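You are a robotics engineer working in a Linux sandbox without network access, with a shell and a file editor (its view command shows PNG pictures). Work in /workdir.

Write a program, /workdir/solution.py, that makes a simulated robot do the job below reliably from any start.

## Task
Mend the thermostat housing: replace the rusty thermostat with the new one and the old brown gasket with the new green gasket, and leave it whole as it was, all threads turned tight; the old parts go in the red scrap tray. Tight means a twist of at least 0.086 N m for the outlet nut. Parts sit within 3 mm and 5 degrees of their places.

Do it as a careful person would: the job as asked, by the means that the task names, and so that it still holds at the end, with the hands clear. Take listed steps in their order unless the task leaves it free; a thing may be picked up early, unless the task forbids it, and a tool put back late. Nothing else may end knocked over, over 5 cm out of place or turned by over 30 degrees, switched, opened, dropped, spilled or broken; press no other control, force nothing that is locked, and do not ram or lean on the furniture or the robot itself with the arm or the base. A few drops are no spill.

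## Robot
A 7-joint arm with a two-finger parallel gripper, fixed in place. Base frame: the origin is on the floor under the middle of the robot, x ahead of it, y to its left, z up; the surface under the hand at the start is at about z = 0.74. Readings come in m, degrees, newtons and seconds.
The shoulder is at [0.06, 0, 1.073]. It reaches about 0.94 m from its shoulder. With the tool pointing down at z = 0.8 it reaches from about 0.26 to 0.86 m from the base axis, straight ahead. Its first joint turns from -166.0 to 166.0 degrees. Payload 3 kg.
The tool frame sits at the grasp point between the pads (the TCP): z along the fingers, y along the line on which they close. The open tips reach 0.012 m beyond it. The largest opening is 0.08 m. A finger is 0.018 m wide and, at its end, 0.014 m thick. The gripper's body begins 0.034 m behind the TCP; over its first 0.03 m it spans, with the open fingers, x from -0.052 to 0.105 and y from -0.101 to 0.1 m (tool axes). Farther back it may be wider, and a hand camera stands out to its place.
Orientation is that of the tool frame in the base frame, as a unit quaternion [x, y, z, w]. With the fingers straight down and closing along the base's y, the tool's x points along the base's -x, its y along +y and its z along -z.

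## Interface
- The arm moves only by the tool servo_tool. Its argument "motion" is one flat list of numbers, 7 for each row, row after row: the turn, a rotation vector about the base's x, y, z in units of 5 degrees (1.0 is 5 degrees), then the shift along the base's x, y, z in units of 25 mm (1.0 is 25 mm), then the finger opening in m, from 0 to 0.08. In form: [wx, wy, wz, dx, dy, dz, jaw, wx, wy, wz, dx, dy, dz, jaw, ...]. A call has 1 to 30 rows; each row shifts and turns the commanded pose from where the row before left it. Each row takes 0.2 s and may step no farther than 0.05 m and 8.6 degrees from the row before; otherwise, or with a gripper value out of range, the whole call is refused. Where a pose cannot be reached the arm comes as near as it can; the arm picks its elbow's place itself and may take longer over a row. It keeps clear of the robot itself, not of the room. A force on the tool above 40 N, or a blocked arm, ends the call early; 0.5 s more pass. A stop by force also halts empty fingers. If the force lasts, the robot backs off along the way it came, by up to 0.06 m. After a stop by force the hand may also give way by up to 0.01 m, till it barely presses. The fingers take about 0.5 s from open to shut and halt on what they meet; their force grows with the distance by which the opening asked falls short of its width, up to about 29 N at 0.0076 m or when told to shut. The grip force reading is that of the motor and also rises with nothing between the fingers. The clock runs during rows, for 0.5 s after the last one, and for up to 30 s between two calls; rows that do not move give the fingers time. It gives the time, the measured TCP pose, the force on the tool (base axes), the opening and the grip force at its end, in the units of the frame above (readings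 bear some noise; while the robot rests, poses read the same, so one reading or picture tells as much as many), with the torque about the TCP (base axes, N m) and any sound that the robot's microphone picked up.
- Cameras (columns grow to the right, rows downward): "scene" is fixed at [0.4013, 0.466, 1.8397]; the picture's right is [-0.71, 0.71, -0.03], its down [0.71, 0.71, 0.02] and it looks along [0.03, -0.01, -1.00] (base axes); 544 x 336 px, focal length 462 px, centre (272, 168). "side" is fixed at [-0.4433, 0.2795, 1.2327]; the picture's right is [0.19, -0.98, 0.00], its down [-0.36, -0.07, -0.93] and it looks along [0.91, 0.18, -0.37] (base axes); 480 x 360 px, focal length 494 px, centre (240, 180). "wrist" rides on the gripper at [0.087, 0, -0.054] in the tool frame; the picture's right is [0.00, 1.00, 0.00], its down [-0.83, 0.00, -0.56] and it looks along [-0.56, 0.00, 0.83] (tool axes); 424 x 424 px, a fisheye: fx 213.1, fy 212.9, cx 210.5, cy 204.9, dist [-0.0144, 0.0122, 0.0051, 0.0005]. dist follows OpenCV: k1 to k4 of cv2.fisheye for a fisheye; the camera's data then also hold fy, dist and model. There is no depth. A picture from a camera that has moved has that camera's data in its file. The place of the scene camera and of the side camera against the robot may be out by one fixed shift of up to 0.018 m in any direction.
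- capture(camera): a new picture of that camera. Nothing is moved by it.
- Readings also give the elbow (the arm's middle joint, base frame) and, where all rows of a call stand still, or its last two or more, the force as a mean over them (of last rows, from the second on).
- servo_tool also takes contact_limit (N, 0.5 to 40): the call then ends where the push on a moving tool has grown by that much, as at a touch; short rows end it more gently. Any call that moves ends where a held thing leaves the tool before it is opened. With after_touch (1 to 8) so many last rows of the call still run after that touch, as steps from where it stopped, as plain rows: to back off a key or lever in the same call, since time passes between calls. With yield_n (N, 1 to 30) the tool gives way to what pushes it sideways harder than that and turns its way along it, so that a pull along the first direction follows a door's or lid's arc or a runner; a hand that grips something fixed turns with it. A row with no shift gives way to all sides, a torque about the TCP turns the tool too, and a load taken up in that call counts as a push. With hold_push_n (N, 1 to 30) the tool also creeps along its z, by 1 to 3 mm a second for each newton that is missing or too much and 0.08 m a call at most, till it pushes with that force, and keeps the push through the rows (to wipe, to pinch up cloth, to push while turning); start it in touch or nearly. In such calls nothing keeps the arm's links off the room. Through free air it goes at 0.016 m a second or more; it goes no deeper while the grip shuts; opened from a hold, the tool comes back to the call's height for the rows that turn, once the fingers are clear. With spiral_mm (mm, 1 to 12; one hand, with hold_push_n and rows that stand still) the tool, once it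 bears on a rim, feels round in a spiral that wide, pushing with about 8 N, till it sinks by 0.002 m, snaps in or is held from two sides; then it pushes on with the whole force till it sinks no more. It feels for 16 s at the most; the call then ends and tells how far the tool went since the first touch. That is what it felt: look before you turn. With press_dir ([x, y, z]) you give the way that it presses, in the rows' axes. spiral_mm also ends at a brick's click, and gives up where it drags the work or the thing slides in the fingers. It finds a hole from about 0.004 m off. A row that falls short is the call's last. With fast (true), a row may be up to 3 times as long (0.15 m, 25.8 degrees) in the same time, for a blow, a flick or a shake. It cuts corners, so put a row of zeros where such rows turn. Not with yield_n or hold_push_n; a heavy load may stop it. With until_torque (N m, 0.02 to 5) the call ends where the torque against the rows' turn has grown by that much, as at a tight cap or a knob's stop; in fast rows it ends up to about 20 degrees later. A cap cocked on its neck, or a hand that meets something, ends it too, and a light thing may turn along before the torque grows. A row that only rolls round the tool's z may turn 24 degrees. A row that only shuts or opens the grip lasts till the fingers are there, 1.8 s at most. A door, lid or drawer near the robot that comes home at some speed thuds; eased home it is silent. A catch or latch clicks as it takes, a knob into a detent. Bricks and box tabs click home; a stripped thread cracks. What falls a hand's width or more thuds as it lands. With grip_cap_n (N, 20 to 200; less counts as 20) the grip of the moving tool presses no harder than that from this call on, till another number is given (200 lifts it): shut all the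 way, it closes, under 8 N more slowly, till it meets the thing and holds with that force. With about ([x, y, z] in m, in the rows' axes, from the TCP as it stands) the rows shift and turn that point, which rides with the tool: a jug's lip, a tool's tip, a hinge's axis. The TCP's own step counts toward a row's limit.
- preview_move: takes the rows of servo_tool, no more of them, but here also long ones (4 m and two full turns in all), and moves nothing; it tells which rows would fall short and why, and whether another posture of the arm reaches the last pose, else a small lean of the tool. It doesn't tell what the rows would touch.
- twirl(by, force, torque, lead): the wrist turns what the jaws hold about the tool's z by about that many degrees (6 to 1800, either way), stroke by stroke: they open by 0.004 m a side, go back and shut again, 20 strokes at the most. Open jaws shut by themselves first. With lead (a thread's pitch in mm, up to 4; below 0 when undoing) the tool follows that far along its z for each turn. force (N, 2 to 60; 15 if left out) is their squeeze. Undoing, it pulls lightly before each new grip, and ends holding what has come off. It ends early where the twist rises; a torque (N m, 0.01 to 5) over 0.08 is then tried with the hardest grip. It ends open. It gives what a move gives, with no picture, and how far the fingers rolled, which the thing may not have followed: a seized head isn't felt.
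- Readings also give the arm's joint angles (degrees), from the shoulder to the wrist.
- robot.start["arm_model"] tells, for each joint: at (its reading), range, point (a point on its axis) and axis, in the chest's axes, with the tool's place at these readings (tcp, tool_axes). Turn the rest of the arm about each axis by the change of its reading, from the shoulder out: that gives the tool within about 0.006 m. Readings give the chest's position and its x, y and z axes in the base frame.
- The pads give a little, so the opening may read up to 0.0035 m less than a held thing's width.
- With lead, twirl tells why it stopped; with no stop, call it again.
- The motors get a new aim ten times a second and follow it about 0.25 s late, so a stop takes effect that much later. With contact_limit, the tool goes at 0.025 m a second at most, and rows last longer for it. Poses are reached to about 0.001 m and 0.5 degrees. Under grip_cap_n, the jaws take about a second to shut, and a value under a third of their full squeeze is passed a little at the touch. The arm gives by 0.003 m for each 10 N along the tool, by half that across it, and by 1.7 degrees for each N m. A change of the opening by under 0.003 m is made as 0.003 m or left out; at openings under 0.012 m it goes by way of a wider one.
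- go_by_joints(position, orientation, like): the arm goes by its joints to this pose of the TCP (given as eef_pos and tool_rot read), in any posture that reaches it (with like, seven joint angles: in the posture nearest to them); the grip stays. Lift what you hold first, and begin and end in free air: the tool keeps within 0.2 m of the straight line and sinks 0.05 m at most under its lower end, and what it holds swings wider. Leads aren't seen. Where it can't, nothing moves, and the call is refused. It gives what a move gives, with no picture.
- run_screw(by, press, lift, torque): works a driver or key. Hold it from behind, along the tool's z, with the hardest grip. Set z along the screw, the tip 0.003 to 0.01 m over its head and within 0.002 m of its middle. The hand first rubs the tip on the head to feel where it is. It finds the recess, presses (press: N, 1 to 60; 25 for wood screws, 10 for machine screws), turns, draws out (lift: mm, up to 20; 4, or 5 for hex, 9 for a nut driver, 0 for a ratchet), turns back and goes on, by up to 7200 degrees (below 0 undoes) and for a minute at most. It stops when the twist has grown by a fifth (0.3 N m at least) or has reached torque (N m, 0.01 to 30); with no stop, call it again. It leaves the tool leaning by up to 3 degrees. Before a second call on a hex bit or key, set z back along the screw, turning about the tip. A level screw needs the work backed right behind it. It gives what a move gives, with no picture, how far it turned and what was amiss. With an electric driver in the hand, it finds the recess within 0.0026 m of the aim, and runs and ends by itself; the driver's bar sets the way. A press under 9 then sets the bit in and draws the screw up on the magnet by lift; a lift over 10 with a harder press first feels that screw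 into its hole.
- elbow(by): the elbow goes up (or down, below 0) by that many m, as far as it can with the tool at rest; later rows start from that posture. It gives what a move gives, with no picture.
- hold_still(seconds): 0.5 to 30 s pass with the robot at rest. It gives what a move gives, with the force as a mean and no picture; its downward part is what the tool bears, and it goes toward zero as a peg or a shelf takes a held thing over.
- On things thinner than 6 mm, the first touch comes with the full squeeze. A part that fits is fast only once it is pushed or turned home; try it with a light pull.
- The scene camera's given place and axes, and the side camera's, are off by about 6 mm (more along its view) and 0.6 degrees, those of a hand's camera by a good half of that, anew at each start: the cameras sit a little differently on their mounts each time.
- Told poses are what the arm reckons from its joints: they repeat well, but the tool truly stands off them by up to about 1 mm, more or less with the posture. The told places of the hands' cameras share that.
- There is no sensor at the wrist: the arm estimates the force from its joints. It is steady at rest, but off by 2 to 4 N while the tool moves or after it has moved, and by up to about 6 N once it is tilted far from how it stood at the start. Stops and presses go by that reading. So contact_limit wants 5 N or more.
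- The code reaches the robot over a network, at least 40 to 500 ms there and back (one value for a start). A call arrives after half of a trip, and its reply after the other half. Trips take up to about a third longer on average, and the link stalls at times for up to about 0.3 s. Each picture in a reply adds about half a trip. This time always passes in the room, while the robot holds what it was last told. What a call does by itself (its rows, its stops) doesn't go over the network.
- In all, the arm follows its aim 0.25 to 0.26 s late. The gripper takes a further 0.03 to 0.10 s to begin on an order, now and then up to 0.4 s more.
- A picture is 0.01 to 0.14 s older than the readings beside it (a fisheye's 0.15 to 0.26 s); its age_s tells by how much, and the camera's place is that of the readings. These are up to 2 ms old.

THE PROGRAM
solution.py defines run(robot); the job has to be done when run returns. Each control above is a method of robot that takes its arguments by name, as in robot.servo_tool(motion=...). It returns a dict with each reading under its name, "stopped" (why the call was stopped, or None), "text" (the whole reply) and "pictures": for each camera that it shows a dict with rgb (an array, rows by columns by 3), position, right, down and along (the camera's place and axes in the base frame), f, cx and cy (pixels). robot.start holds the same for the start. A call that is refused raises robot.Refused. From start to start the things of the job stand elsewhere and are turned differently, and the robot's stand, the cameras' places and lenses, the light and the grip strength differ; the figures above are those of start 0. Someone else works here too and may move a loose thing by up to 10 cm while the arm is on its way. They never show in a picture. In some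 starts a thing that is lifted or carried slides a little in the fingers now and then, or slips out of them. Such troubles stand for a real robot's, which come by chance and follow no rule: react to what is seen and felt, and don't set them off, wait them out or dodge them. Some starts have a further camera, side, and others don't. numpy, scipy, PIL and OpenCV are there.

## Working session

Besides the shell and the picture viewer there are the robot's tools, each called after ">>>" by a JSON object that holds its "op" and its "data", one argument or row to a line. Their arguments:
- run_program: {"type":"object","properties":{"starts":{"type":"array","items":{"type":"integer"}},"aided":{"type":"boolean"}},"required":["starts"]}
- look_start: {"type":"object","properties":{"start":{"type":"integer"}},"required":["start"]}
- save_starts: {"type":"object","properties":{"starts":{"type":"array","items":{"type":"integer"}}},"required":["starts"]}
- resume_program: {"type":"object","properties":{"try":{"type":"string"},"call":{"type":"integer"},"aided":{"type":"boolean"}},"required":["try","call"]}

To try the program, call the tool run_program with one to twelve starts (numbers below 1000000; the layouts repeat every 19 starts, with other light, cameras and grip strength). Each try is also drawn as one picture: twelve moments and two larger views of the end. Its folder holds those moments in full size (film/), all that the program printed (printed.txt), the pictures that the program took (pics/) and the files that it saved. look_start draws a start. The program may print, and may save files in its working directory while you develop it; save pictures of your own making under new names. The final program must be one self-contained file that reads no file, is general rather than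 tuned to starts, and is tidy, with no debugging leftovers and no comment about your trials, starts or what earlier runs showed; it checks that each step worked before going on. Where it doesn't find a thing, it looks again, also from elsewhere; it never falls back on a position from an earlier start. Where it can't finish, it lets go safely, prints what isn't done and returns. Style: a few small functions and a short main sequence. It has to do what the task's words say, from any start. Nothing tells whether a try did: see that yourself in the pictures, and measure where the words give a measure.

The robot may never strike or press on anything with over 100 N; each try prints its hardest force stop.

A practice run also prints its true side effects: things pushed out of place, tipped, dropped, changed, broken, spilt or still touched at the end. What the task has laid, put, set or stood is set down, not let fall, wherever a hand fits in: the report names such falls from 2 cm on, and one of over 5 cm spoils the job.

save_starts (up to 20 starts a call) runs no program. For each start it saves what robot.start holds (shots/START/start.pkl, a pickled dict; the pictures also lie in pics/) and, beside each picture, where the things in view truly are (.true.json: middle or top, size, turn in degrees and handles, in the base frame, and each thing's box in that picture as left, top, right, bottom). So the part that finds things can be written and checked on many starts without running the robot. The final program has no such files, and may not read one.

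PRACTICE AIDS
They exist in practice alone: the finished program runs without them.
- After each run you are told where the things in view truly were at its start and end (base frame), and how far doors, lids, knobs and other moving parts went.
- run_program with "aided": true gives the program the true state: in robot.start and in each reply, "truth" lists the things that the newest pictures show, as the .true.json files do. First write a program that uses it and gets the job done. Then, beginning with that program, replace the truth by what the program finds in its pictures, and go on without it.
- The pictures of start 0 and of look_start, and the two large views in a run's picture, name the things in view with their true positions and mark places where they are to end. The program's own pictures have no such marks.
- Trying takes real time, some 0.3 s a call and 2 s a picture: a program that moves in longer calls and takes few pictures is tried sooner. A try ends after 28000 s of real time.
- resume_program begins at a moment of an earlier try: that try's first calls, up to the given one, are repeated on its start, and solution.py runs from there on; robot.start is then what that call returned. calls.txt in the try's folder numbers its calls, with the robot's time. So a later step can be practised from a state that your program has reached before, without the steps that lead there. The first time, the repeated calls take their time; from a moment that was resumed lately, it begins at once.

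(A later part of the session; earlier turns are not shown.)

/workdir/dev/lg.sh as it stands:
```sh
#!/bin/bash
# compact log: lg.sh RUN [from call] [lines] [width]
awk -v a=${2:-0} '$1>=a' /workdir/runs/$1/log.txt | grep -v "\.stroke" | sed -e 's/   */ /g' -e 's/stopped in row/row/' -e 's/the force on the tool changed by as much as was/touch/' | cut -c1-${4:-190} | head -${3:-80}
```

```bash
cd /workdir; sed -i 's/grep -v "\\.stroke"/grep -v -E "\\.stroke|look v|> (inspect|lower|put)|comes_off -> False"/' dev/lg.sh; dev/lg.sh 014_start0 255 130 170
```

```text
 257 450.9 stop: row 7: touch aske [0.2562, 0.481, 0.7588] F [-0.1, -1.8, -0.6] gap 0.0125
 257 450.9 = lower -> -0.0008085 (2.1s)
 259 453.1 > take_off_nut -1
 266 461.9 = sightings right_nut [v16 v17] <254.6 480.8 740.5 y-179.9 t0.4> 0.06 -> [[0.9697 <254.8 481.0 741.1 y179.9 t0.1>] [0.9399 <254.8 481.0 741.1 y179.9 t0.2>] [0.
 266 461.9 = inspect -> <254.8 481.0 741.3 y179.9 t0.0> (0.5s)
 266 461.9 = strokes_up -1 -> None (0.5s)
 266 461.9 = take_off_nut -> True (0.5s)
 266 461.9 > take_off_outlet 
 273 473.5 = sightings water_outlet [v18 v19] <481.0 480.5 814.3 y45.0 t0.0> 0.06 -> [[0.6169 <481.0 480.4 814.2 y45.1 t0.2>] [0.5869 <481.0 480.4 814.2 y45.1 t0.2>] [0.1
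 273 473.5 = inspect -> <481.1 480.5 814.2 y45.1 t0.0> (1.4s)
 273 473.5 = plan_pick water_outlet -> [0.302 <481.1 480.5 871.2 y-134.9 t180.0> ] (4.1s)
 273 473.5 > pick water_outlet <481.1 480.5 871.2 y-134.9 t180.0> 
 285 494.0 in_hand match 0.57 shift [ 0.5 0.2 -0.1] turn [0.1 0.2 0.2]
 285 494.0 > shed_gasket 
 293 514.5 in_hand match 0.60 shift [-0.8 -0.2 0.1] turn [ 0.1 -0.1 -0.1]
 300 522.7 stop: row 7: touch aske [0.1146, 0.5084, 0.7983] F [-1.6, 0.4, 0.5] gap 0.0341
 300 522.7 = lower -> -0.0006368 (1.3s)
 302 525.1 > take_off_outlet 
 309 533.6 = sightings water_outlet [v23 v24] <113.9 509.2 740.9 y119.7 t0.3> 0.06 -> [[0.8468 <114.1 508.8 740.8 y119.7 t0.0>] [0.8168 <114.1 508.8 740.8 y119.7 t0.0>] [
 309 533.6 = inspect -> <114.1 508.8 741.3 y119.7 t0.0> (1.6s)
 309 533.6 = take_off_outlet -> True (1.6s)
 309 533.6 > scrap old_gasket
 316 546.9 = sightings old_gasket [v25 v26] <481.0 480.5 811.3 y45.0 t0.0> 0.06 -> [[0.5584 <481.7 480.3 810.5 y44.8 t1.2>] [0.5284 <481.7 480.3 810.5 y44.8 t1.2>] [0.438
 316 546.9 = inspect -> <481.6 480.2 810.5 y44.8 t0.0> (1.4s)
 316 546.9 = plan_pick old_gasket -> [0.03457 <442.1 441.0 827.0 y-45.2 t180.0> ] (0.6s)
 316 546.9 > pick old_gasket <442.1 441.0 827.0 y-45.2 t180.0> 
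 327 561.2 in_hand match 0.47 shift [-0.4 -0. -0.2] turn [0.8 0.1 0.3]
 331 569.2 in_hand match 0.61 shift [-0.2 0.2 0.2] turn [-0.2 -0. -0.1]
 336 577.3 stop: row 7: touch aske [0.2698, 0.6788, 0.7607] F [-0.7, -1.1, -0.5] gap 0.0024
 336 577.3 = lower -> 0.0009465 (0.8s)
 338 579.6 > scrap old_gasket
 345 589.0 = sightings old_gasket [v29 v30] <241.2 726.5 745.0 y119.7 t1.1> 0.06 -> [[0.6396 <241.6 726.8 744.7 y119.8 t0.6>] [0.6096 <241.6 726.8 744.7 y119.8 t0.7>] [0.
 345 589.0 = inspect -> <241.7 726.9 744.7 y119.8 t0.0> (1.2s)
 345 589.0 = scrap -> True (1.2s)
 345 589.0 > scrap rusty_thermostat
 352 602.2 = sightings rusty_thermostat [v31 v32] <481.0 480.5 781.3 y135.0 t0.0> 0.06 -> [[0.8544 <481.7 479.2 781.8 y134.7 t1.5>] [0.8244 <481.7 479.2 781.8 y134.7 t1.5
 352 602.2 = inspect -> <482.0 479.8 781.8 y134.7 t0.0> (1.1s)
 352 602.2 = plan_pick rusty_thermostat -> [0.1555 <482.0 479.8 831.8 y-45.3 t180.0> ] (1.4s)
 352 602.2 > pick rusty_thermostat <482.0 479.8 831.8 y-45.3 t180.0> 
 366 621.9 in_hand match 0.67 shift [ 0.1 0.1 -0.2] turn [ 0. 0.2 -0.2]
 370 630.1 in_hand match 0.46 shift [-0. -0.1 1.3] turn [-0.4 0.3 0.1]
 377 637.6 stop: row 6: touch aske [0.3184, 0.6959, 0.7965] F [-0.5, -0.9, 0.7] gap 0.0115
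 377 637.6 = lower -> 0.00545 (1.1s)
 379 639.9 > scrap rusty_thermostat
 386 648.7 = sightings rusty_thermostat [v35 v36] <319.0 696.9 745.7 y90.4 t0.6> 0.06 -> [[0.4864 <319.3 698.5 745.6 y90.5 t2.1>] [0.4302 <319.8 698.2 744.9 y91.8 t2.0>] 
 386 648.7 = sightings rusty_thermostat [v36] <319.0 696.9 745.7 y90.4 t0.6> 0.2 -> [[0.608 <318.7 698.0 745.7 y91.2 t1.0>] [0.5461 <320.3 697.2 742.9 y89.7 t1.4>] [0.264
 392 656.7 = sightings rusty_thermostat [v37 v38] <318.7 698.0 745.7 y91.2 t1.0> 0.06 -> [[0.4919 <319.1 698.6 745.7 y91.1 t2.3>] [0.4561 <319.1 698.4 745.4 y92.2 t1.7>] 
 392 656.7 = sightings rusty_thermostat [v38] <318.7 698.0 745.7 y91.2 t1.0> 0.2 -> [[0.3307 <318.8 697.8 745.8 y91.1 t1.1>]] (0.0s)
 392 656.7 > search rusty_thermostat [0.319 0.6969 0.7457]
 398 666.2 = sightings rusty_thermostat [v39 v40] -> [[0.6929 <318.7 698.0 744.4 y-1.5 t1.0>] [0.6662 <336.0 358.2 741.5 y-0.3 t0.3>] [0.6467 <342.2 368.9 751.3 y-114.4 t
 404 675.3 = sightings rusty_thermostat [v41 v42] <318.7 698.0 744.4 y-1.5 t1.0> 0.06 -> [[0.7889 <323.5 653.2 744.6 y-1.0 t1.1>] [0.3439 <338.1 679.4 746.6 y-114.4 t56.8
 404 675.3 = sightings rusty_thermostat [v42] <318.7 698.0 744.4 y-1.5 t1.0> 0.2 -> [[0.8301 <323.6 653.1 744.7 y-1.2 t1.0>] [0.4027 <337.9 681.1 750.4 y-114.6 t61.6>] [0
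 410 683.6 = sightings rusty_thermostat [v43 v44] <323.6 653.1 744.7 y-1.2 t1.0> 0.06 -> [[0.6039 <323.0 653.4 744.3 y-1.6 t2.2>] [0.5721 <322.9 653.3 744.3 y-2.0 t2.2>] 
 410 683.6 = inspect -> <323.4 652.5 744.3 y-1.6 t0.0> (1.1s)
 410 683.6 = search -> <323.4 652.5 744.3 y-1.6 t0.0> (1.8s)
 410 683.6 = scrap -> True (2.8s)
 410 683.6 > fit new_thermostat
 417 695.1 = sightings new_thermostat [v45 v46] <335.2 356.2 741.3 y130.5 t0.0> 0.06 -> [[0.6772 <336.0 356.5 740.2 y130.9 t0.3>] [0.6473 <336.0 356.5 740.2 y130.9 t0.3>]
 417 695.1 = inspect -> <335.8 356.5 741.3 y130.9 t0.0> (1.5s)
 417 695.1 = plan_pick new_thermostat -> [0.05089 <334.8 357.7 793.2 y-49.1 t165.0> ] (0.1s)
 417 695.1 > pick new_thermostat <334.8 357.7 793.2 y-49.1 t165.0> 
 431 711.7 in_hand match 0.68 shift [ 0.3 -0. 0.3] turn [ 0. -0.2 0.1]
 435 718.7 in_hand match 0.53 shift [-0.1 0. 0.6] turn [-0. -0.4 0. ]
 442 728.6 stop: row 7: touch aske [0.4791, 0.4825, 0.8336] F [-0.5, -1.7, 1.7] gap 0.0115
 442 728.6 = lower -> -0.0006471 (0.6s)
 444 730.8 > fit new_thermostat
 451 742.2 = sightings new_thermostat [v49 v50] <480.8 480.5 780.6 y135.0 t0.2> 0.06 -> [[0.5205 <481.4 478.7 780.4 y132.0 t1.8>] [0.4897 <481.9 478.8 780.2 y131.2 t2.2>]
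 451 742.2 = inspect -> <480.7 479.1 780.4 y132.0 t0.0> (1.1s)
 451 742.2 = fit -> True (1.1s)
 451 742.2 > fit new_gasket
 458 754.0 = sightings new_gasket [v51 v52] <645.0 212.0 741.3 y120.1 t0.0> 0.06 -> [[0.9662 <645.6 212.8 741.2 y120.2 t0.5>] [0.9362 <645.6 212.8 741.2 y120.2 t0.5>] [0.
 458 754.0 = inspect -> <645.7 212.9 741.3 y120.2 t0.0> (1.3s)
 458 754.0 = plan_pick new_gasket -> [0.0278 <673.6 164.8 757.8 y-149.8 t180.0> ] (0.0s)
 458 754.0 > pick new_gasket <673.6 164.8 757.8 y-149.8 t180.0> 
 472 770.5 in_hand match 0.78 shift [-0.3 -0.4 -0.1] turn [-0.4 0.1 -0.1]
 476 779.7 in_hand match 0.77 shift [-0.1 0.1 0.1] turn [-0. -0.2 0.2]
 483 789.2 stop: row 7: touch aske [0.4425, 0.4417, 0.8281] F [-1.5, -2.2, 0.2] gap 0.0024
 483 789.2 = lower -> -0.0006568 (1.3s)
 485 791.5 > fit new_gasket
 492 803.0 = sightings new_gasket [v55 v56] <481.6 480.8 810.4 y45.0 t0.2> 0.06 -> [[0.8287 <481.4 480.9 811.3 y44.9 t0.6>] [0.801 <481.4 480.9 811.2 y44.8 t0.6>] [0.7987
 492 803.0 = inspect -> <481.4 481.0 811.3 y44.9 t0.0> (1.8s)
 492 803.0 = fit -> True (1.9s)
 492 803.0 > fit water_outlet
 499 815.3 = sightings water_outlet [v57 v58] <114.1 508.8 741.3 y119.7 t0.0> 0.06 -> [[0.7942 <114.0 509.2 741.0 y119.8 t0.0>] [0.7644 <114.0 509.2 741.0 y-60.2 t0.1>] [
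 499 815.3 = inspect -> <114.0 509.2 741.3 y119.8 t0.0> (1.7s)
 499 815.3 = plan_pick water_outlet -> [0.007928 <114.0 509.2 798.3 y-60.2 t180.0> ] (0.1s)
 499 815.3 > pick water_outlet <114.0 509.2 798.3 y-60.2 t180.0> 
 512 831.5 in_hand match 0.78 shift [-0. -0.1 0.3] turn [-0.1 0.2 -0.4]
 516 840.6 in_hand match 0.60 shift [0.1 0.2 0.1] turn [0. 0.2 0. ]
 523 849.9 stop: row 7: touch aske [0.4808, 0.4802, 0.8713] F [0.5, -1.8, 1.0] gap 0.0341
 523 849.9 = lower -> -0.0003175 (1.1s)
 525 852.2 > fit water_outlet
 532 860.5 = sightings water_outlet [v61 v62] <481.4 480.6 813.9 y44.9 t0.1> 0.06 -> [[0.6113 <480.7 480.2 814.6 y44.9 t0.1>] [0.5812 <480.7 480.2 814.6 y44.9 t0.1>] [0.4
 532 860.5 = inspect -> <480.7 480.2 814.6 y44.9 t0.0> (1.7s)
 532 860.5 = fit -> True (1.7s)
 532 860.5 > fit_nut 1
 539 872.8 = sightings left_nut [v63 v64] <453.3 282.5 741.3 y60.3 t0.0> 0.06 -> [[0.969 <453.3 282.5 741.0 y59.1 t0.5>] [0.9329 <453.3 282.5 741.1 y65.8 t0.8>] [0.9277 <
 539 872.8 = inspect -> <453.2 282.5 741.3 y59.1 t0.0> (0.8s)
 539 872.8 = strokes_up 1 -> None (0.8s)
 539 872.8 = plan_pick left_nut -> [0.04763 <454.0 283.8 759.2 y-120.9 t165.0> ] (0.1s)
 539 872.8 > pick left_nut <454.0 283.8 759.2 y-120.9 t165.0> 
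 553 887.5 in_hand match 0.84 shift [-0.2 -0.2 -0.1] turn [ 0. 0. -0.1]
 554 889.6 > start_thread 1
 557 896.6 in_hand match 0.88 shift [0. 0.2 0. ] turn [ 0.2 -0. 0. ]
 564 904.8 stop: row 6: touch aske [0.4421, 0.518, 0.8499] F [-1.5, -0.5, 0.3] gap 0.0125
 564 904.8 = lower -> -5.37e-05 (1.7s)
 568 910.2 = comes_off -> False (0.0s)
 568 910.2 > run_down 1 36
 713 1100.8 = run_down -> 1 (0.5s)
 720 1113.2 = sightings left_nut [v67 v68] <444.3 517.3 824.3 y45.0 t0.0> 0.06 -> [[0.8869 <444.7 517.7 824.0 y44.1 t1.1>] [0.8569 <444.7 517.7 824.0 y44.1 t1.1>] [0.8489
 720 1113.2 = inspect -> <444.8 517.6 824.0 y44.1 t0.0> (1.6s)
 720 1113.2 = strokes_up 1 -> 0 (1.6s)
 720 1113.2 = fit_nut -> True (4.8s)
 720 1113.2 > fit_nut -1
 727 1123.4 = sightings right_nut [v69 v70] <254.8 481.0 741.3 y179.9 t0.0> 0.06 -> [[0.9685 <254.7 481.3 740.7 y-179.4 t0.5>] [0.9385 <254.7 481.3 740.7 y-179.4 t0.5>] [
 727 1123.4 = inspect -> <254.7 481.3 741.3 y-179.4 t0.0> (0.5s)
 727 1123.4 = strokes_up -1 -> None (0.5s)
 727 1123.4 = plan_pick right_nut -> [0.07544 <256.2 481.3 759.2 y0.6 t165.0> ] (0.1s)
 727 1123.4 > pick right_nut <256.2 481.3 759.2 y0.6 t165.0> 
 741 1141.0 in_hand match 0.87 shift [ 0.9 -0.4 0.1] turn [0. 0. 0.]
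 742 1143.1 > start_thread -1
 745 1150.3 in_hand match 0.87 shift [-0.1 0.1 -0.1] turn [0. 0.5 0. ]
 752 1161.1 stop: row 7: touch aske [0.519, 0.4433, 0.85] F [-0.1, 0.3, 0.5] gap 0.0125
 752 1161.1 = lower -> 0.0003786 (2.0s)
 756 1166.5 = comes_off -> False (0.0s)
 756 1166.5 > run_down -1 36
 901 1352.5 = run_down -> 1 (0.5s)
 908 1362.1 = sightings right_nut [v73 v74] <517.7 443.7 824.3 y45.0 t0.0> 0.06 -> [[0.9042 <518.1 443.3 823.6 y44.8 t0.2>] [0.8842 <518.0 442.9 823.8 y100.9 t0.5>] [0.87
 908 1362.1 = inspect -> <518.0 443.3 823.6 y44.8 t0.0> (0.7s)
 908 1362.1 = strokes_up -1 -> 0 (0.7s)
```

```bash
cd /workdir; dev/lg.sh 014_start2 325 60 200
```

```text
 329 616.7 in_hand match 0.80 shift [-1.2 0.1 -0.1] turn [-0.5 -0.4 0.2]
 333 625.1 in_hand match 0.86 shift [ 0.7 0.1 -0.2] turn [-0.2 0.2 0. ]
 340 636.1 stop: row 6: touch aske [0.298, 0.7891, 0.7619] F [0.3, 0.8, 1.3] gap 0.0024
 340 636.1 = lower -> 0.004298 (0.8s)
 342 638.7 > scrap old_gasket
 349 648.9 = sightings old_gasket [v29 v30] <271.8 838.3 743.8 y120.3 t0.9> 0.06 -> [[0.6678 <271.5 837.7 742.8 y120.5 t0.4>] [0.638 <271.5 837.7 742.8 y120.5 t0.4>] [0.638 <271.5 837.7 742.8 y120.5 t
 349 648.9 = inspect -> <271.4 837.7 742.8 y120.5 t0.0> (1.1s)
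 349 648.9 = scrap -> True (1.1s)
 349 648.9 > scrap rusty_thermostat
 356 664.3 = sightings rusty_thermostat [v31 v32] <480.8 622.0 779.7 y135.0 t0.0> 0.06 -> [[0.7937 <481.2 620.8 780.6 y135.7 t2.2>] [0.7637 <481.2 620.8 780.6 y135.7 t2.2>] [0.3878 <474.0 632.6 812.4 
 356 664.3 = inspect -> <481.7 621.6 780.6 y135.7 t0.0> (1.9s)
 356 664.3 = plan_pick rusty_thermostat -> [0.2532 <481.7 621.6 830.6 y-44.3 t180.0> ] (1.5s)
 356 664.3 > pick rusty_thermostat <481.7 621.6 830.6 y-44.3 t180.0> 
 370 684.4 in_hand match 0.65 shift [-0.1 -0.2 -0.2] turn [0.1 0.1 0. ]
 374 694.5 in_hand match 0.69 shift [ 0.4 -0.3 2.1] turn [-0.3 1. 0.1]
 381 703.8 stop: row 7: touch aske [0.2052, 0.8376, 0.794] F [-0.8, -0.3, 2.9] gap 0.0114
 381 703.8 = lower -> 0.002354 (0.9s)
 383 706.3 > scrap rusty_thermostat
 390 715.3 = sightings rusty_thermostat [v35 v36] <205.5 858.9 746.4 y90.2 t22.9> 0.06 -> [[0.3882 <183.5 834.2 750.4 y124.4 t67.0>] [0.3452 <188.2 839.0 749.4 y92.6 t4.3>] [0.341 <186.5 833.9 752.9 y
 390 715.3 = sightings rusty_thermostat [v36] <205.5 858.9 746.4 y90.2 t22.9> 0.2 -> [[0.5373 <188.4 830.3 752.7 y121.6 t60.9>] [0.4123 <273.6 807.1 755.3 y91.6 t60.8>] [0.3134 <263.5 809.1 745.0 y90.
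 396 725.4 = sightings rusty_thermostat [v37 v38] <188.4 830.3 752.7 y121.6 t60.9> 0.06 -> [[0.7847 <198.2 856.5 753.0 y-99.9 t59.4>] [0.4664 <185.8 830.4 753.4 y121.5 t59.1>] [0.281 <182.6 844.7 742.
 396 725.4 = inspect -> <198.2 856.5 753.0 y-99.9 t59.4> (1.0s)
 396 725.4 = plan_pick rusty_thermostat -> None (0.0s)
 396 725.4 = plan_pick rusty_thermostat -> None (0.0s)
 396 725.4 ! scrap Stuck the rusty thermostat lies where the hand cannot take it
 397 727.9 end
```

View /workdir/runs/014_start0/film.png

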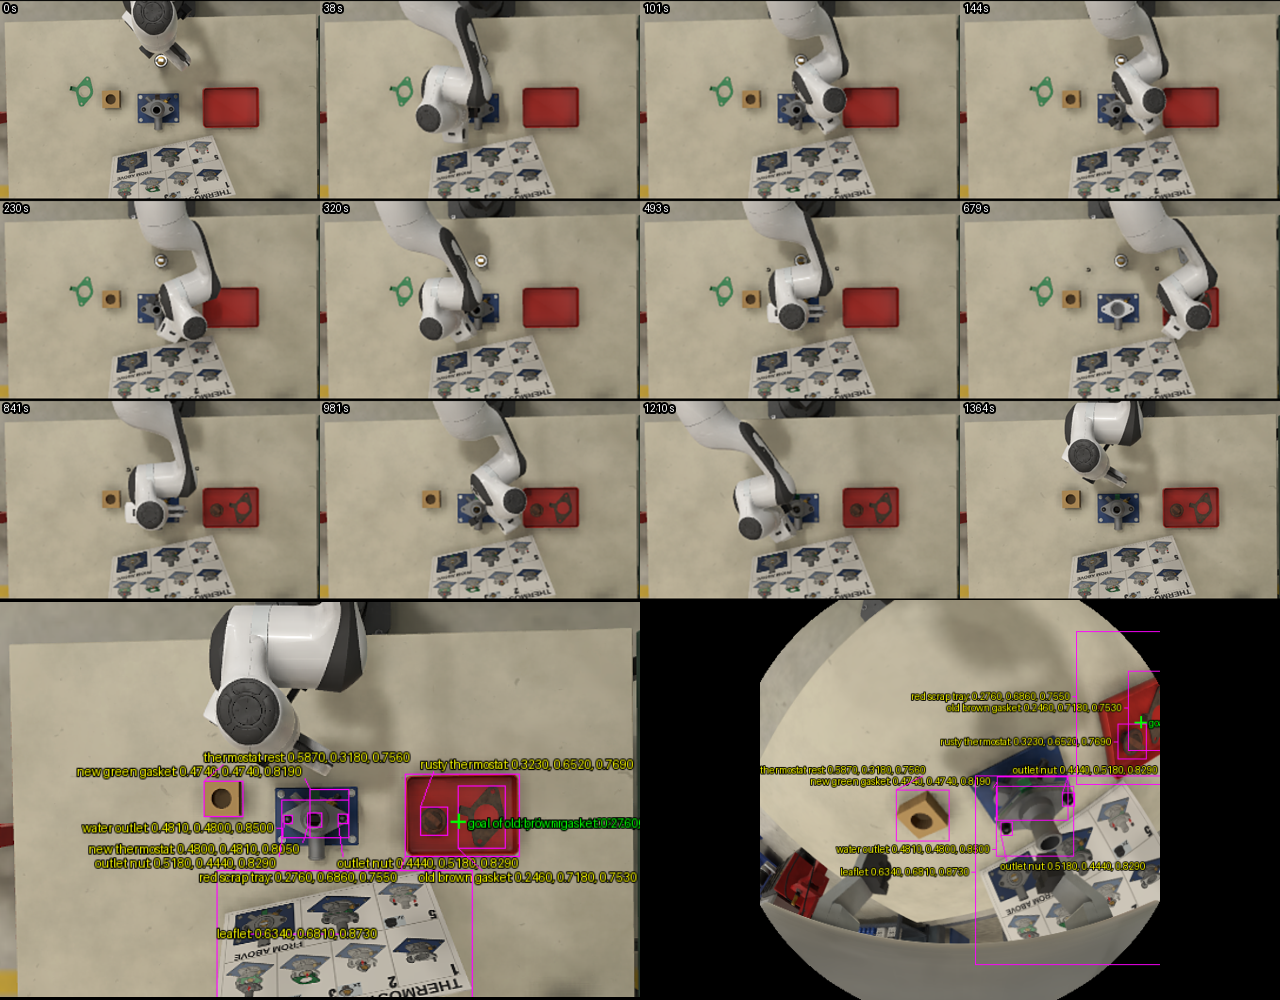

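```bash
cd /workdir && wc -l src/*.py && cat src/a_geom.py src/b_vision.py
```

```text
  126 src/a_geom.py
  225 src/b_vision.py
  121 src/c_shapes.py
  145 src/d_arm.py
  341 src/e_bench.py
  449 src/f_job.py
 1407 total
import contextlib
import itertools

import cv2
import numpy as np
from scipy import ndimage
from scipy.spatial import ConvexHull, cKDTree
from scipy.spatial.transform import Rotation as Rot

MM = 0.001
UP = np.array([0.0, 0.0, 1.0])


# ---------------------------------------------------------------- geometry

def frame(xyz=(0, 0, 0), yaw=0.0, pitch=0.0, spin=0.0):
    """A pose (4 x 4): turned by yaw about z, by pitch about the new y and by spin about the new z."""
    pose = np.eye(4)
    pose[:3, :3] = Rot.from_euler('ZYZ', [yaw, pitch, spin], degrees=True).as_matrix()
    pose[:3, 3] = xyz
    return pose


def nudged(pose, by):
    """The pose shifted by by[:3] and turned about its own origin by by[3:] (degrees), in outer axes."""
    out = pose.copy()
    out[:3, :3] = cv2.Rodrigues(np.radians(by[3:6]))[0] @ pose[:3, :3]
    out[:3, 3] += by[:3]
    return out


def moved(pose, shift):
    out = pose.copy()
    out[:3, 3] += shift
    return out


def raised(pose, height):
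    return moved(pose, height * UP)


def inverse(pose):
    out = np.eye(4)
    out[:3, :3], out[:3, 3] = pose[:3, :3].T, -pose[:3, 3] @ pose[:3, :3]
    return out


def apply(pose, points):
    return np.asarray(points) @ pose[:3, :3].T + pose[:3, 3]


def unit(vectors):
    return vectors / np.maximum(np.linalg.norm(vectors, axis=-1, keepdims=True), 1e-12)


def bearing(vector):
    return np.degrees(np.arctan2(vector[1], vector[0]))


def heading(degrees):
    return np.array([np.cos(np.radians(degrees)), np.sin(np.radians(degrees)), 0.0])


def wrap(angle, period=360.0):
    return (angle + period / 2) % period - period / 2


def tilt(pose):
    return np.degrees(np.arccos(np.clip(pose[2, 2], -1, 1)))


def apart(one, other):
    """The distance between the origins of two poses."""
    return np.linalg.norm(one[:3, 3] - other[:3, 3])


def lathe(*profile, at=(0, 0), sides=32):
    """Points on circles, each given as (radius, height) in mm."""
    turn = np.arange(sides) * 2 * np.pi / sides
    return MM * np.vstack([np.c_[at[0] + r * np.cos(turn), at[1] + r * np.sin(turn), np.full(sides, z)]
                           for r, z in profile])


def box(xs, ys, zs):
    return MM * np.array([(x, y, z) for x in xs for y in ys for z in zs], float)


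class Solid:
    """A convex body, given by points that span it."""

    def __init__(self, *points):
        self.points = np.vstack(points)
        flat = np.linalg.matrix_rank(self.points - self.points[0], tol=1e-7) < 3
        self.planes = None if flat else np.unique(ConvexHull(self.points).equations.round(6), axis=0)
        self.middle = (self.points.min(axis=0) + self.points.max(axis=0)) / 2
        self.radius = np.linalg.norm(self.points - self.middle, axis=1).max()

    def distance(self, points):
        """How far outside the body each point lies (a lower bound near its corners)."""
        return (points @ self.planes[:, :3].T + self.planes[:, 3]).max(axis=1)

    def entry(self, eye, points):
        """Where the ray from the eye through each point enters the body, as a share of the way to that point."""
        if self.planes is None:
            return np.full(len(points), np.inf)
        start = self.planes[:, :3] @ eye + self.planes[:, 3] + 0.05 * MM
        slope = (points - eye) @ self.planes[:, :3].T
        where = -start / np.where(np.abs(slope) < 1e-12, 1e-12, slope)
        enter = np.where(slope < 0, where, 0).max(axis=1)
        return np.where(enter < np.where(slope >= 0, where, np.inf).min(axis=1), enter, np.inf)

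    def rim(self, eye, spacing):
        """Points round the body's outline as seen from the eye, and the way it runs at each."""
        look = unit(self.middle - eye)
        across = unit(np.cross(look, np.eye(3)[np.abs(look).argmin()]))
        rays = self.points - eye
        flat = np.c_[rays @ across, rays @ np.cross(look, across)] / np.maximum(rays @ look, 1e-4)[:, None]
        corners = self.points[cv2.convexHull(flat.astype(np.float32), returnPoints=False)[:, 0]]
        sides = np.roll(corners, -1, axis=0) - corners
        sights = unit(corners - eye)
        ends = np.r_[0, np.cumsum(np.linalg.norm(np.roll(sights, -1, axis=0) - sights, axis=1))]
        count = max(int(ends[-1] / spacing), 8)
        marks = (np.arange(count) + 0.5) * ends[-1] / count
        side = np.searchsorted(ends, marks) - 1
        points = corners[side] + sides[side] * ((marks - ends[side]) / np.diff(ends)[side])[:, None]
        return points, unit(sides[side])


# ---------------------------------------------------------------- pictures

class View:
    """A picture with its camera. Colours are held as shares of the table's colour."""

    def __init__(self, picture, mount=np.zeros(6), hand=None, gap=0.0):
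        rgb = picture['rgb'].astype(np.float32)
        self.colour = rgb / table_colour(rgb)
        self.told = np.eye(4)
        self.told[:3, :3] = Rot.from_matrix(np.c_[picture['right'], picture['down'], picture['along']]).as_matrix()
        self.told[:3, 3] = picture['position']
        self.focal = np.array([picture['f'], picture.get('fy', picture['f'])])
        self.centre = np.array([picture['cx'], picture['cy']])
        self.dist = np.array(picture['dist'], float) if picture.get('model') == 'fisheye' else None
        self.pose = self.mounted(mount)
        self.hand, self.gap = hand, gap
        self.fingers = [] if hand is None else fingers(hand, gap, FINGER_SHADOW)

    def mounted(self, mount):
        return self.told @ nudged(np.eye(4), mount)

    def pixels(self, points):
        """Where points given in the camera's frame show in the picture."""
        if self.dist is None:
            return self.centre + self.focal * points[:, :2] / np.maximum(points[:, 2:], 1e-6)
        radius = np.maximum(np.hypot(points[:, 0], points[:, 1]), 1e-12)
        angle = np.minimum(np.arctan2(radius, points[:, 2]), 1.6)
        bent = angle * np.polyval([*self.dist[::-1], 1.0], angle ** 2)
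        return self.centre + self.focal * points[:, :2] * (bent / radius)[:, None]

    def project(self, points):
        return self.pixels(apply(inverse(self.pose), points))

    def on_level(self, pixel, height):
        """The point at that height which shows at this pixel."""
        flat = (np.asarray(pixel, float) - self.centre) / self.focal
        if self.dist is not None:
            flat = cv2.fisheye.undistortPoints(flat[None, None], np.eye(3), self.dist)[0, 0]
        ray = self.pose[:3, :3] @ [*flat, 1.0]
        return self.pose[:3, 3] + ray * (height - self.pose[2, 3]) / min(ray[2], -1e-3)

    def shows(self, pixels):
        """Whether pixels lie in the picture, inside the lens's circle and clear of the hand's body."""
        inside = ((pixels > 3) & (pixels < np.array(self.colour.shape[1::-1]) - 4)).all(axis=-1)
        if self.dist is None:
            return inside
        across, down = np.moveaxis(pixels - self.centre, -1, 0)
        return inside & (np.hypot(across, down) < 218) & (down < 146 - across ** 2 / 900)

    def blocked(self, points, screens):
        """For each point, the share of the way from the camera at which one of the placed solids is first met."""
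        first = np.full(len(points), np.inf)
        for body, pose in screens:
            local = inverse(pose)
            first = np.minimum(first, body.entry(apply(local, self.pose[:3, 3]), apply(local, points)))
        return first

    def covered(self, screens):
        """The pixels that show these placed solids, and a narrow border round them."""
        mask = np.zeros(self.colour.shape[:2], np.uint8)
        for body, pose in screens:
            rim, _ = body.rim(apply(inverse(pose), self.pose[:3, 3]), 0.02)
            cv2.fillPoly(mask, [np.rint(self.project(apply(pose, rim))).astype(np.int32)], 1)
        return cv2.dilate(mask, np.ones((5, 5))) > 0

    def sample(self, pixels):
        spots = pixels.reshape(-1, 2).T[::-1]
        layers = [ndimage.map_coordinates(self.colour[..., i], spots, order=1, mode='nearest') for i in range(3)]
        return np.stack(layers, axis=-1).reshape(*pixels.shape[:-1], 3)

    def mask(self, test):
        """The pixels whose brightness, blueness and greenness (both against red) pass the test."""
        red, green, blue = np.moveaxis(cv2.GaussianBlur(self.colour, (0, 0), 1.0), 2, 0)
        light = (red + green + blue) / 3 + 0.01
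        grid = np.dstack(np.meshgrid(np.arange(light.shape[1]), np.arange(light.shape[0])))
        return test(light, (blue - red) / light, (green - red) / light) & self.shows(grid)


def table_colour(rgb):
    """The colour of the lit table, whose tint is the commonest among the bright and faintly warm ones."""
    pixels = cv2.blur(rgb, (5, 5))[::3, ::3].reshape(-1, 3) + 1
    tint = np.log(pixels[:, [0, 2]] / pixels[:, 1:2])
    near = (pixels.sum(axis=1) > 180) & (np.abs(tint[:, 0]) < 0.2) & (np.abs(tint[:, 1] + 0.22) < 0.25)
    if near.sum() < 100:
        return np.percentile(pixels, 75, axis=0)
    for _ in range(3):
        off = np.linalg.norm(tint - np.median(tint[near], axis=0), axis=1)
        near &= off <= np.percentile(off[near], 70)
    return np.percentile(pixels[near], 70, axis=0)


class Outline:
    """Solids whose common outline shows as a step in `shade`, a mix of red, green and blue that is higher inside.

    Solids without a shade show no useful edge; they only hide others.
    """

    def __init__(self, shade, *solids):
        self.shade, self.solids = shade, solids


def edge_points(view, shape, to_camera, screens):
    """Points on a shape's outlines: in its frame, in the picture, their outward normals and shades.

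    Only those that show are given; the last value counts the hidden ones too.
    """
    eye = inverse(to_camera)[:3, 3]
    found = []
    for outline in shape:
        if outline.shade is None:
            continue
        for solid in outline.solids:
            rim, way = solid.rim(eye, 2.5 / view.focal[0])
            keep = np.ones(len(rim), bool)
            for other in shape:
                for body in other.solids:
                    if body is not solid:
                        keep &= body.entry(eye, rim) > (9 if other is outline else 0.99)
            found.append(np.c_[rim, way, np.tile(outline.shade, (len(rim), 1))][keep])
    points, ways, shades = np.hsplit(np.vstack(found), 3)
    seen = apply(to_camera, points)
    pixels = view.pixels(seen)
    way = unit(view.pixels(apply(to_camera, points + 1e-5 * ways)) - pixels)
    shown = view.shows(pixels) & (view.blocked(apply(view.pose, seen), screens) > 0.97)
    return points[shown], pixels[shown], np.c_[way[:, 1], -way[:, 0]][shown], shades[shown], len(shown)


def find_edges(view, pixels, normals, shades, reach):
    """How far outward of each pixel the step in shade lies, and how far that finding can be trusted (0 to 1)."""
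    offsets = np.arange(-reach - 3, reach + 3.1, 0.5)
    line = (view.sample(pixels[:, None] + offsets[:, None] * normals[:, None]) * shades[:, None]).sum(axis=2)
    slope = -7 * ndimage.gaussian_filter1d(line, 1.6, axis=1, order=1)[:, 5:-5]
    offsets = offsets[5:-5]
    peak = np.zeros(slope.shape, bool)
    peak[:, 1:-1] = (slope[:, 1:-1] >= slope[:, :-2]) & (slope[:, 1:-1] > slope[:, 2:])
    best = np.where(peak, slope * np.exp(-0.5 * (offsets / reach) ** 2), -9).argmax(axis=1).clip(1, len(offsets) - 2)
    rows = np.arange(len(best))
    left, top, right = slope[rows, best - 1], slope[rows, best], slope[rows, best + 1]
    fine = (0.25 * (left - right) / np.minimum(left - 2 * top + right, -1e-9)).clip(-0.25, 0.25)
    return offsets[best] + fine, np.where(peak[rows, best], (top - 0.08) / 0.2, 0).clip(0, 1)


def fit_edges(sights, spread, reaches=(8, 5, 3, 2, 2)):
    """Find the numbers that lay shapes on their edges in pictures.

    A sight is (view, shape, function from the numbers to the shape's pose in the camera, screens).
    `spread` tells how far from zero each number is likely to be. Returns the numbers and the match:
    the share of the visible outline that lies on an edge.
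    """
    spread = np.asarray(spread, float)
    free = np.flatnonzero(spread)
    numbers = np.zeros(len(spread))
    for reach in reaches:
        marks, trust, whole = [], [], 0
        for view, shape, place, screens in sights:
            points, pixels, normals, shades, count = edge_points(view, shape, place(numbers), screens)
            offset, sure = find_edges(view, pixels, normals, shades, reach)
            marks.append((view, place, points, pixels + offset[:, None] * normals, normals))
            trust.extend(sure)
            whole += count

        def misses(trial):
            return np.concatenate([((view.pixels(apply(place(trial), points)) - edges) * normals).sum(axis=1)
                                   for view, place, points, edges, normals in marks])

        miss = misses(numbers)
        slopes = 1e3 * np.stack([misses(numbers + 1e-3 * np.diag(spread)[i]) - miss for i in free], axis=1)
        step = np.zeros(len(free))
        for width in np.geomspace(reach, max(reach / 4, 0.8), 5):
            weight = trust / (1 + ((miss + slopes @ step) / width) ** 2) ** 2 / max(reach / 2, 1) ** 2
            step = -np.linalg.solve(slopes.T @ (slopes * weight[:, None]) + np.eye(len(free)),
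                                    slopes.T @ (weight * miss) + numbers[free] / spread[free])
        numbers[free] += step * spread[free]
    return numbers, (trust * np.exp(-0.5 * (miss + slopes @ step) ** 2)).sum() / max(len(miss) + 3, 0.6 * whole)


def track(shape, pose, views, spread, screens=(), reaches=(8, 5, 3, 2, 2)):
    """Move a pose, by about `spread` (three in mm, three in degrees), onto the shape's edges in the views."""
    sights = [(view, shape, lambda by, seen=inverse(view.pose): seen @ nudged(pose, by), [*view.fingers, *screens])
              for view in views]
    by, match = fit_edges(sights, np.multiply(spread, [MM, MM, MM, 1, 1, 1]), reaches)
    return nudged(pose, by), match


def blobs(thing, view, level, screens):
    """The middles of patches that could be the thing by colour and size, with and without the known things."""
    mask = cv2.morphologyEx(view.mask(thing.colour).astype(np.uint8), cv2.MORPH_CLOSE, np.ones((3, 3)))
    found = []
    for pixels in (mask * ~view.covered(screens), mask):
        _, _, stats, middles = cv2.connectedComponentsWithStats(pixels)
        for (_, _, width, height, area), middle in zip(stats[1:], middles[1:]):
            size = thing.radius * view.focal[0] / np.linalg.norm(view.on_level(middle, level) - view.pose[:3, 3])
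            fits = area > max(0.12 * size ** 2, 5) and 0.5 * size < max(width, height) < 5 * size
            if fits and all(np.linalg.norm(middle - other) > 0.3 * size for other in found):
                found.append(middle)
    return found


def guesses(thing, view, pixel, level, yaw=0.0):
    """For each way in which the thing can lie on that level, the pose near the pixel that suits the picture best."""
    centre = view.on_level(pixel, level + thing.middle[2])
    size = thing.radius * view.focal[0] / np.linalg.norm(centre - view.pose[:3, 3])
    blur = max(0.05 * size, 1.0)
    smooth = cv2.GaussianBlur(view.colour, (0, 0), blur)
    slopes = -3 * blur * np.stack([np.gradient(smooth, axis=1), np.gradient(smooth, axis=0)], axis=-1)
    steps = np.arange(-0.6 * size, 0.6 * size, 1.3 * blur)
    shifts = np.dstack(np.meshgrid(steps, steps)).reshape(-1, 2)
    for poses in thing.lies:
        best = (0.0, None)
        for turned in poses:
            pose = frame(yaw=yaw) @ turned
            height = level + apply(pose, thing.middle)[2]
            pose[:3, 3] += view.on_level(pixel, height) - apply(pose, thing.middle)
            _, pixels, normals, shades, _ = edge_points(view, thing.shape, inverse(view.pose) @ pose, view.fingers)
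            some = slice(None, None, len(pixels) // 60 + 1)
            spots = np.rint(pixels[some, None] + shifts).astype(int).clip(0, np.array(smooth.shape[1::-1]) - 1)
            steps_up = np.einsum('psca,pc,pa->ps', slopes[spots[..., 1], spots[..., 0]], shades[some], normals[some])
            score = steps_up.clip(0, 0.5).sum(axis=0) / (len(spots) + 5)
            if score.max() > best[0]:
                pose[:3, 3] += view.on_level(pixel + shifts[score.argmax()], height) - apply(pose, thing.middle)
                best = (score.max(), pose)
        if best[0] > 0.1:
            yield best[1]
```

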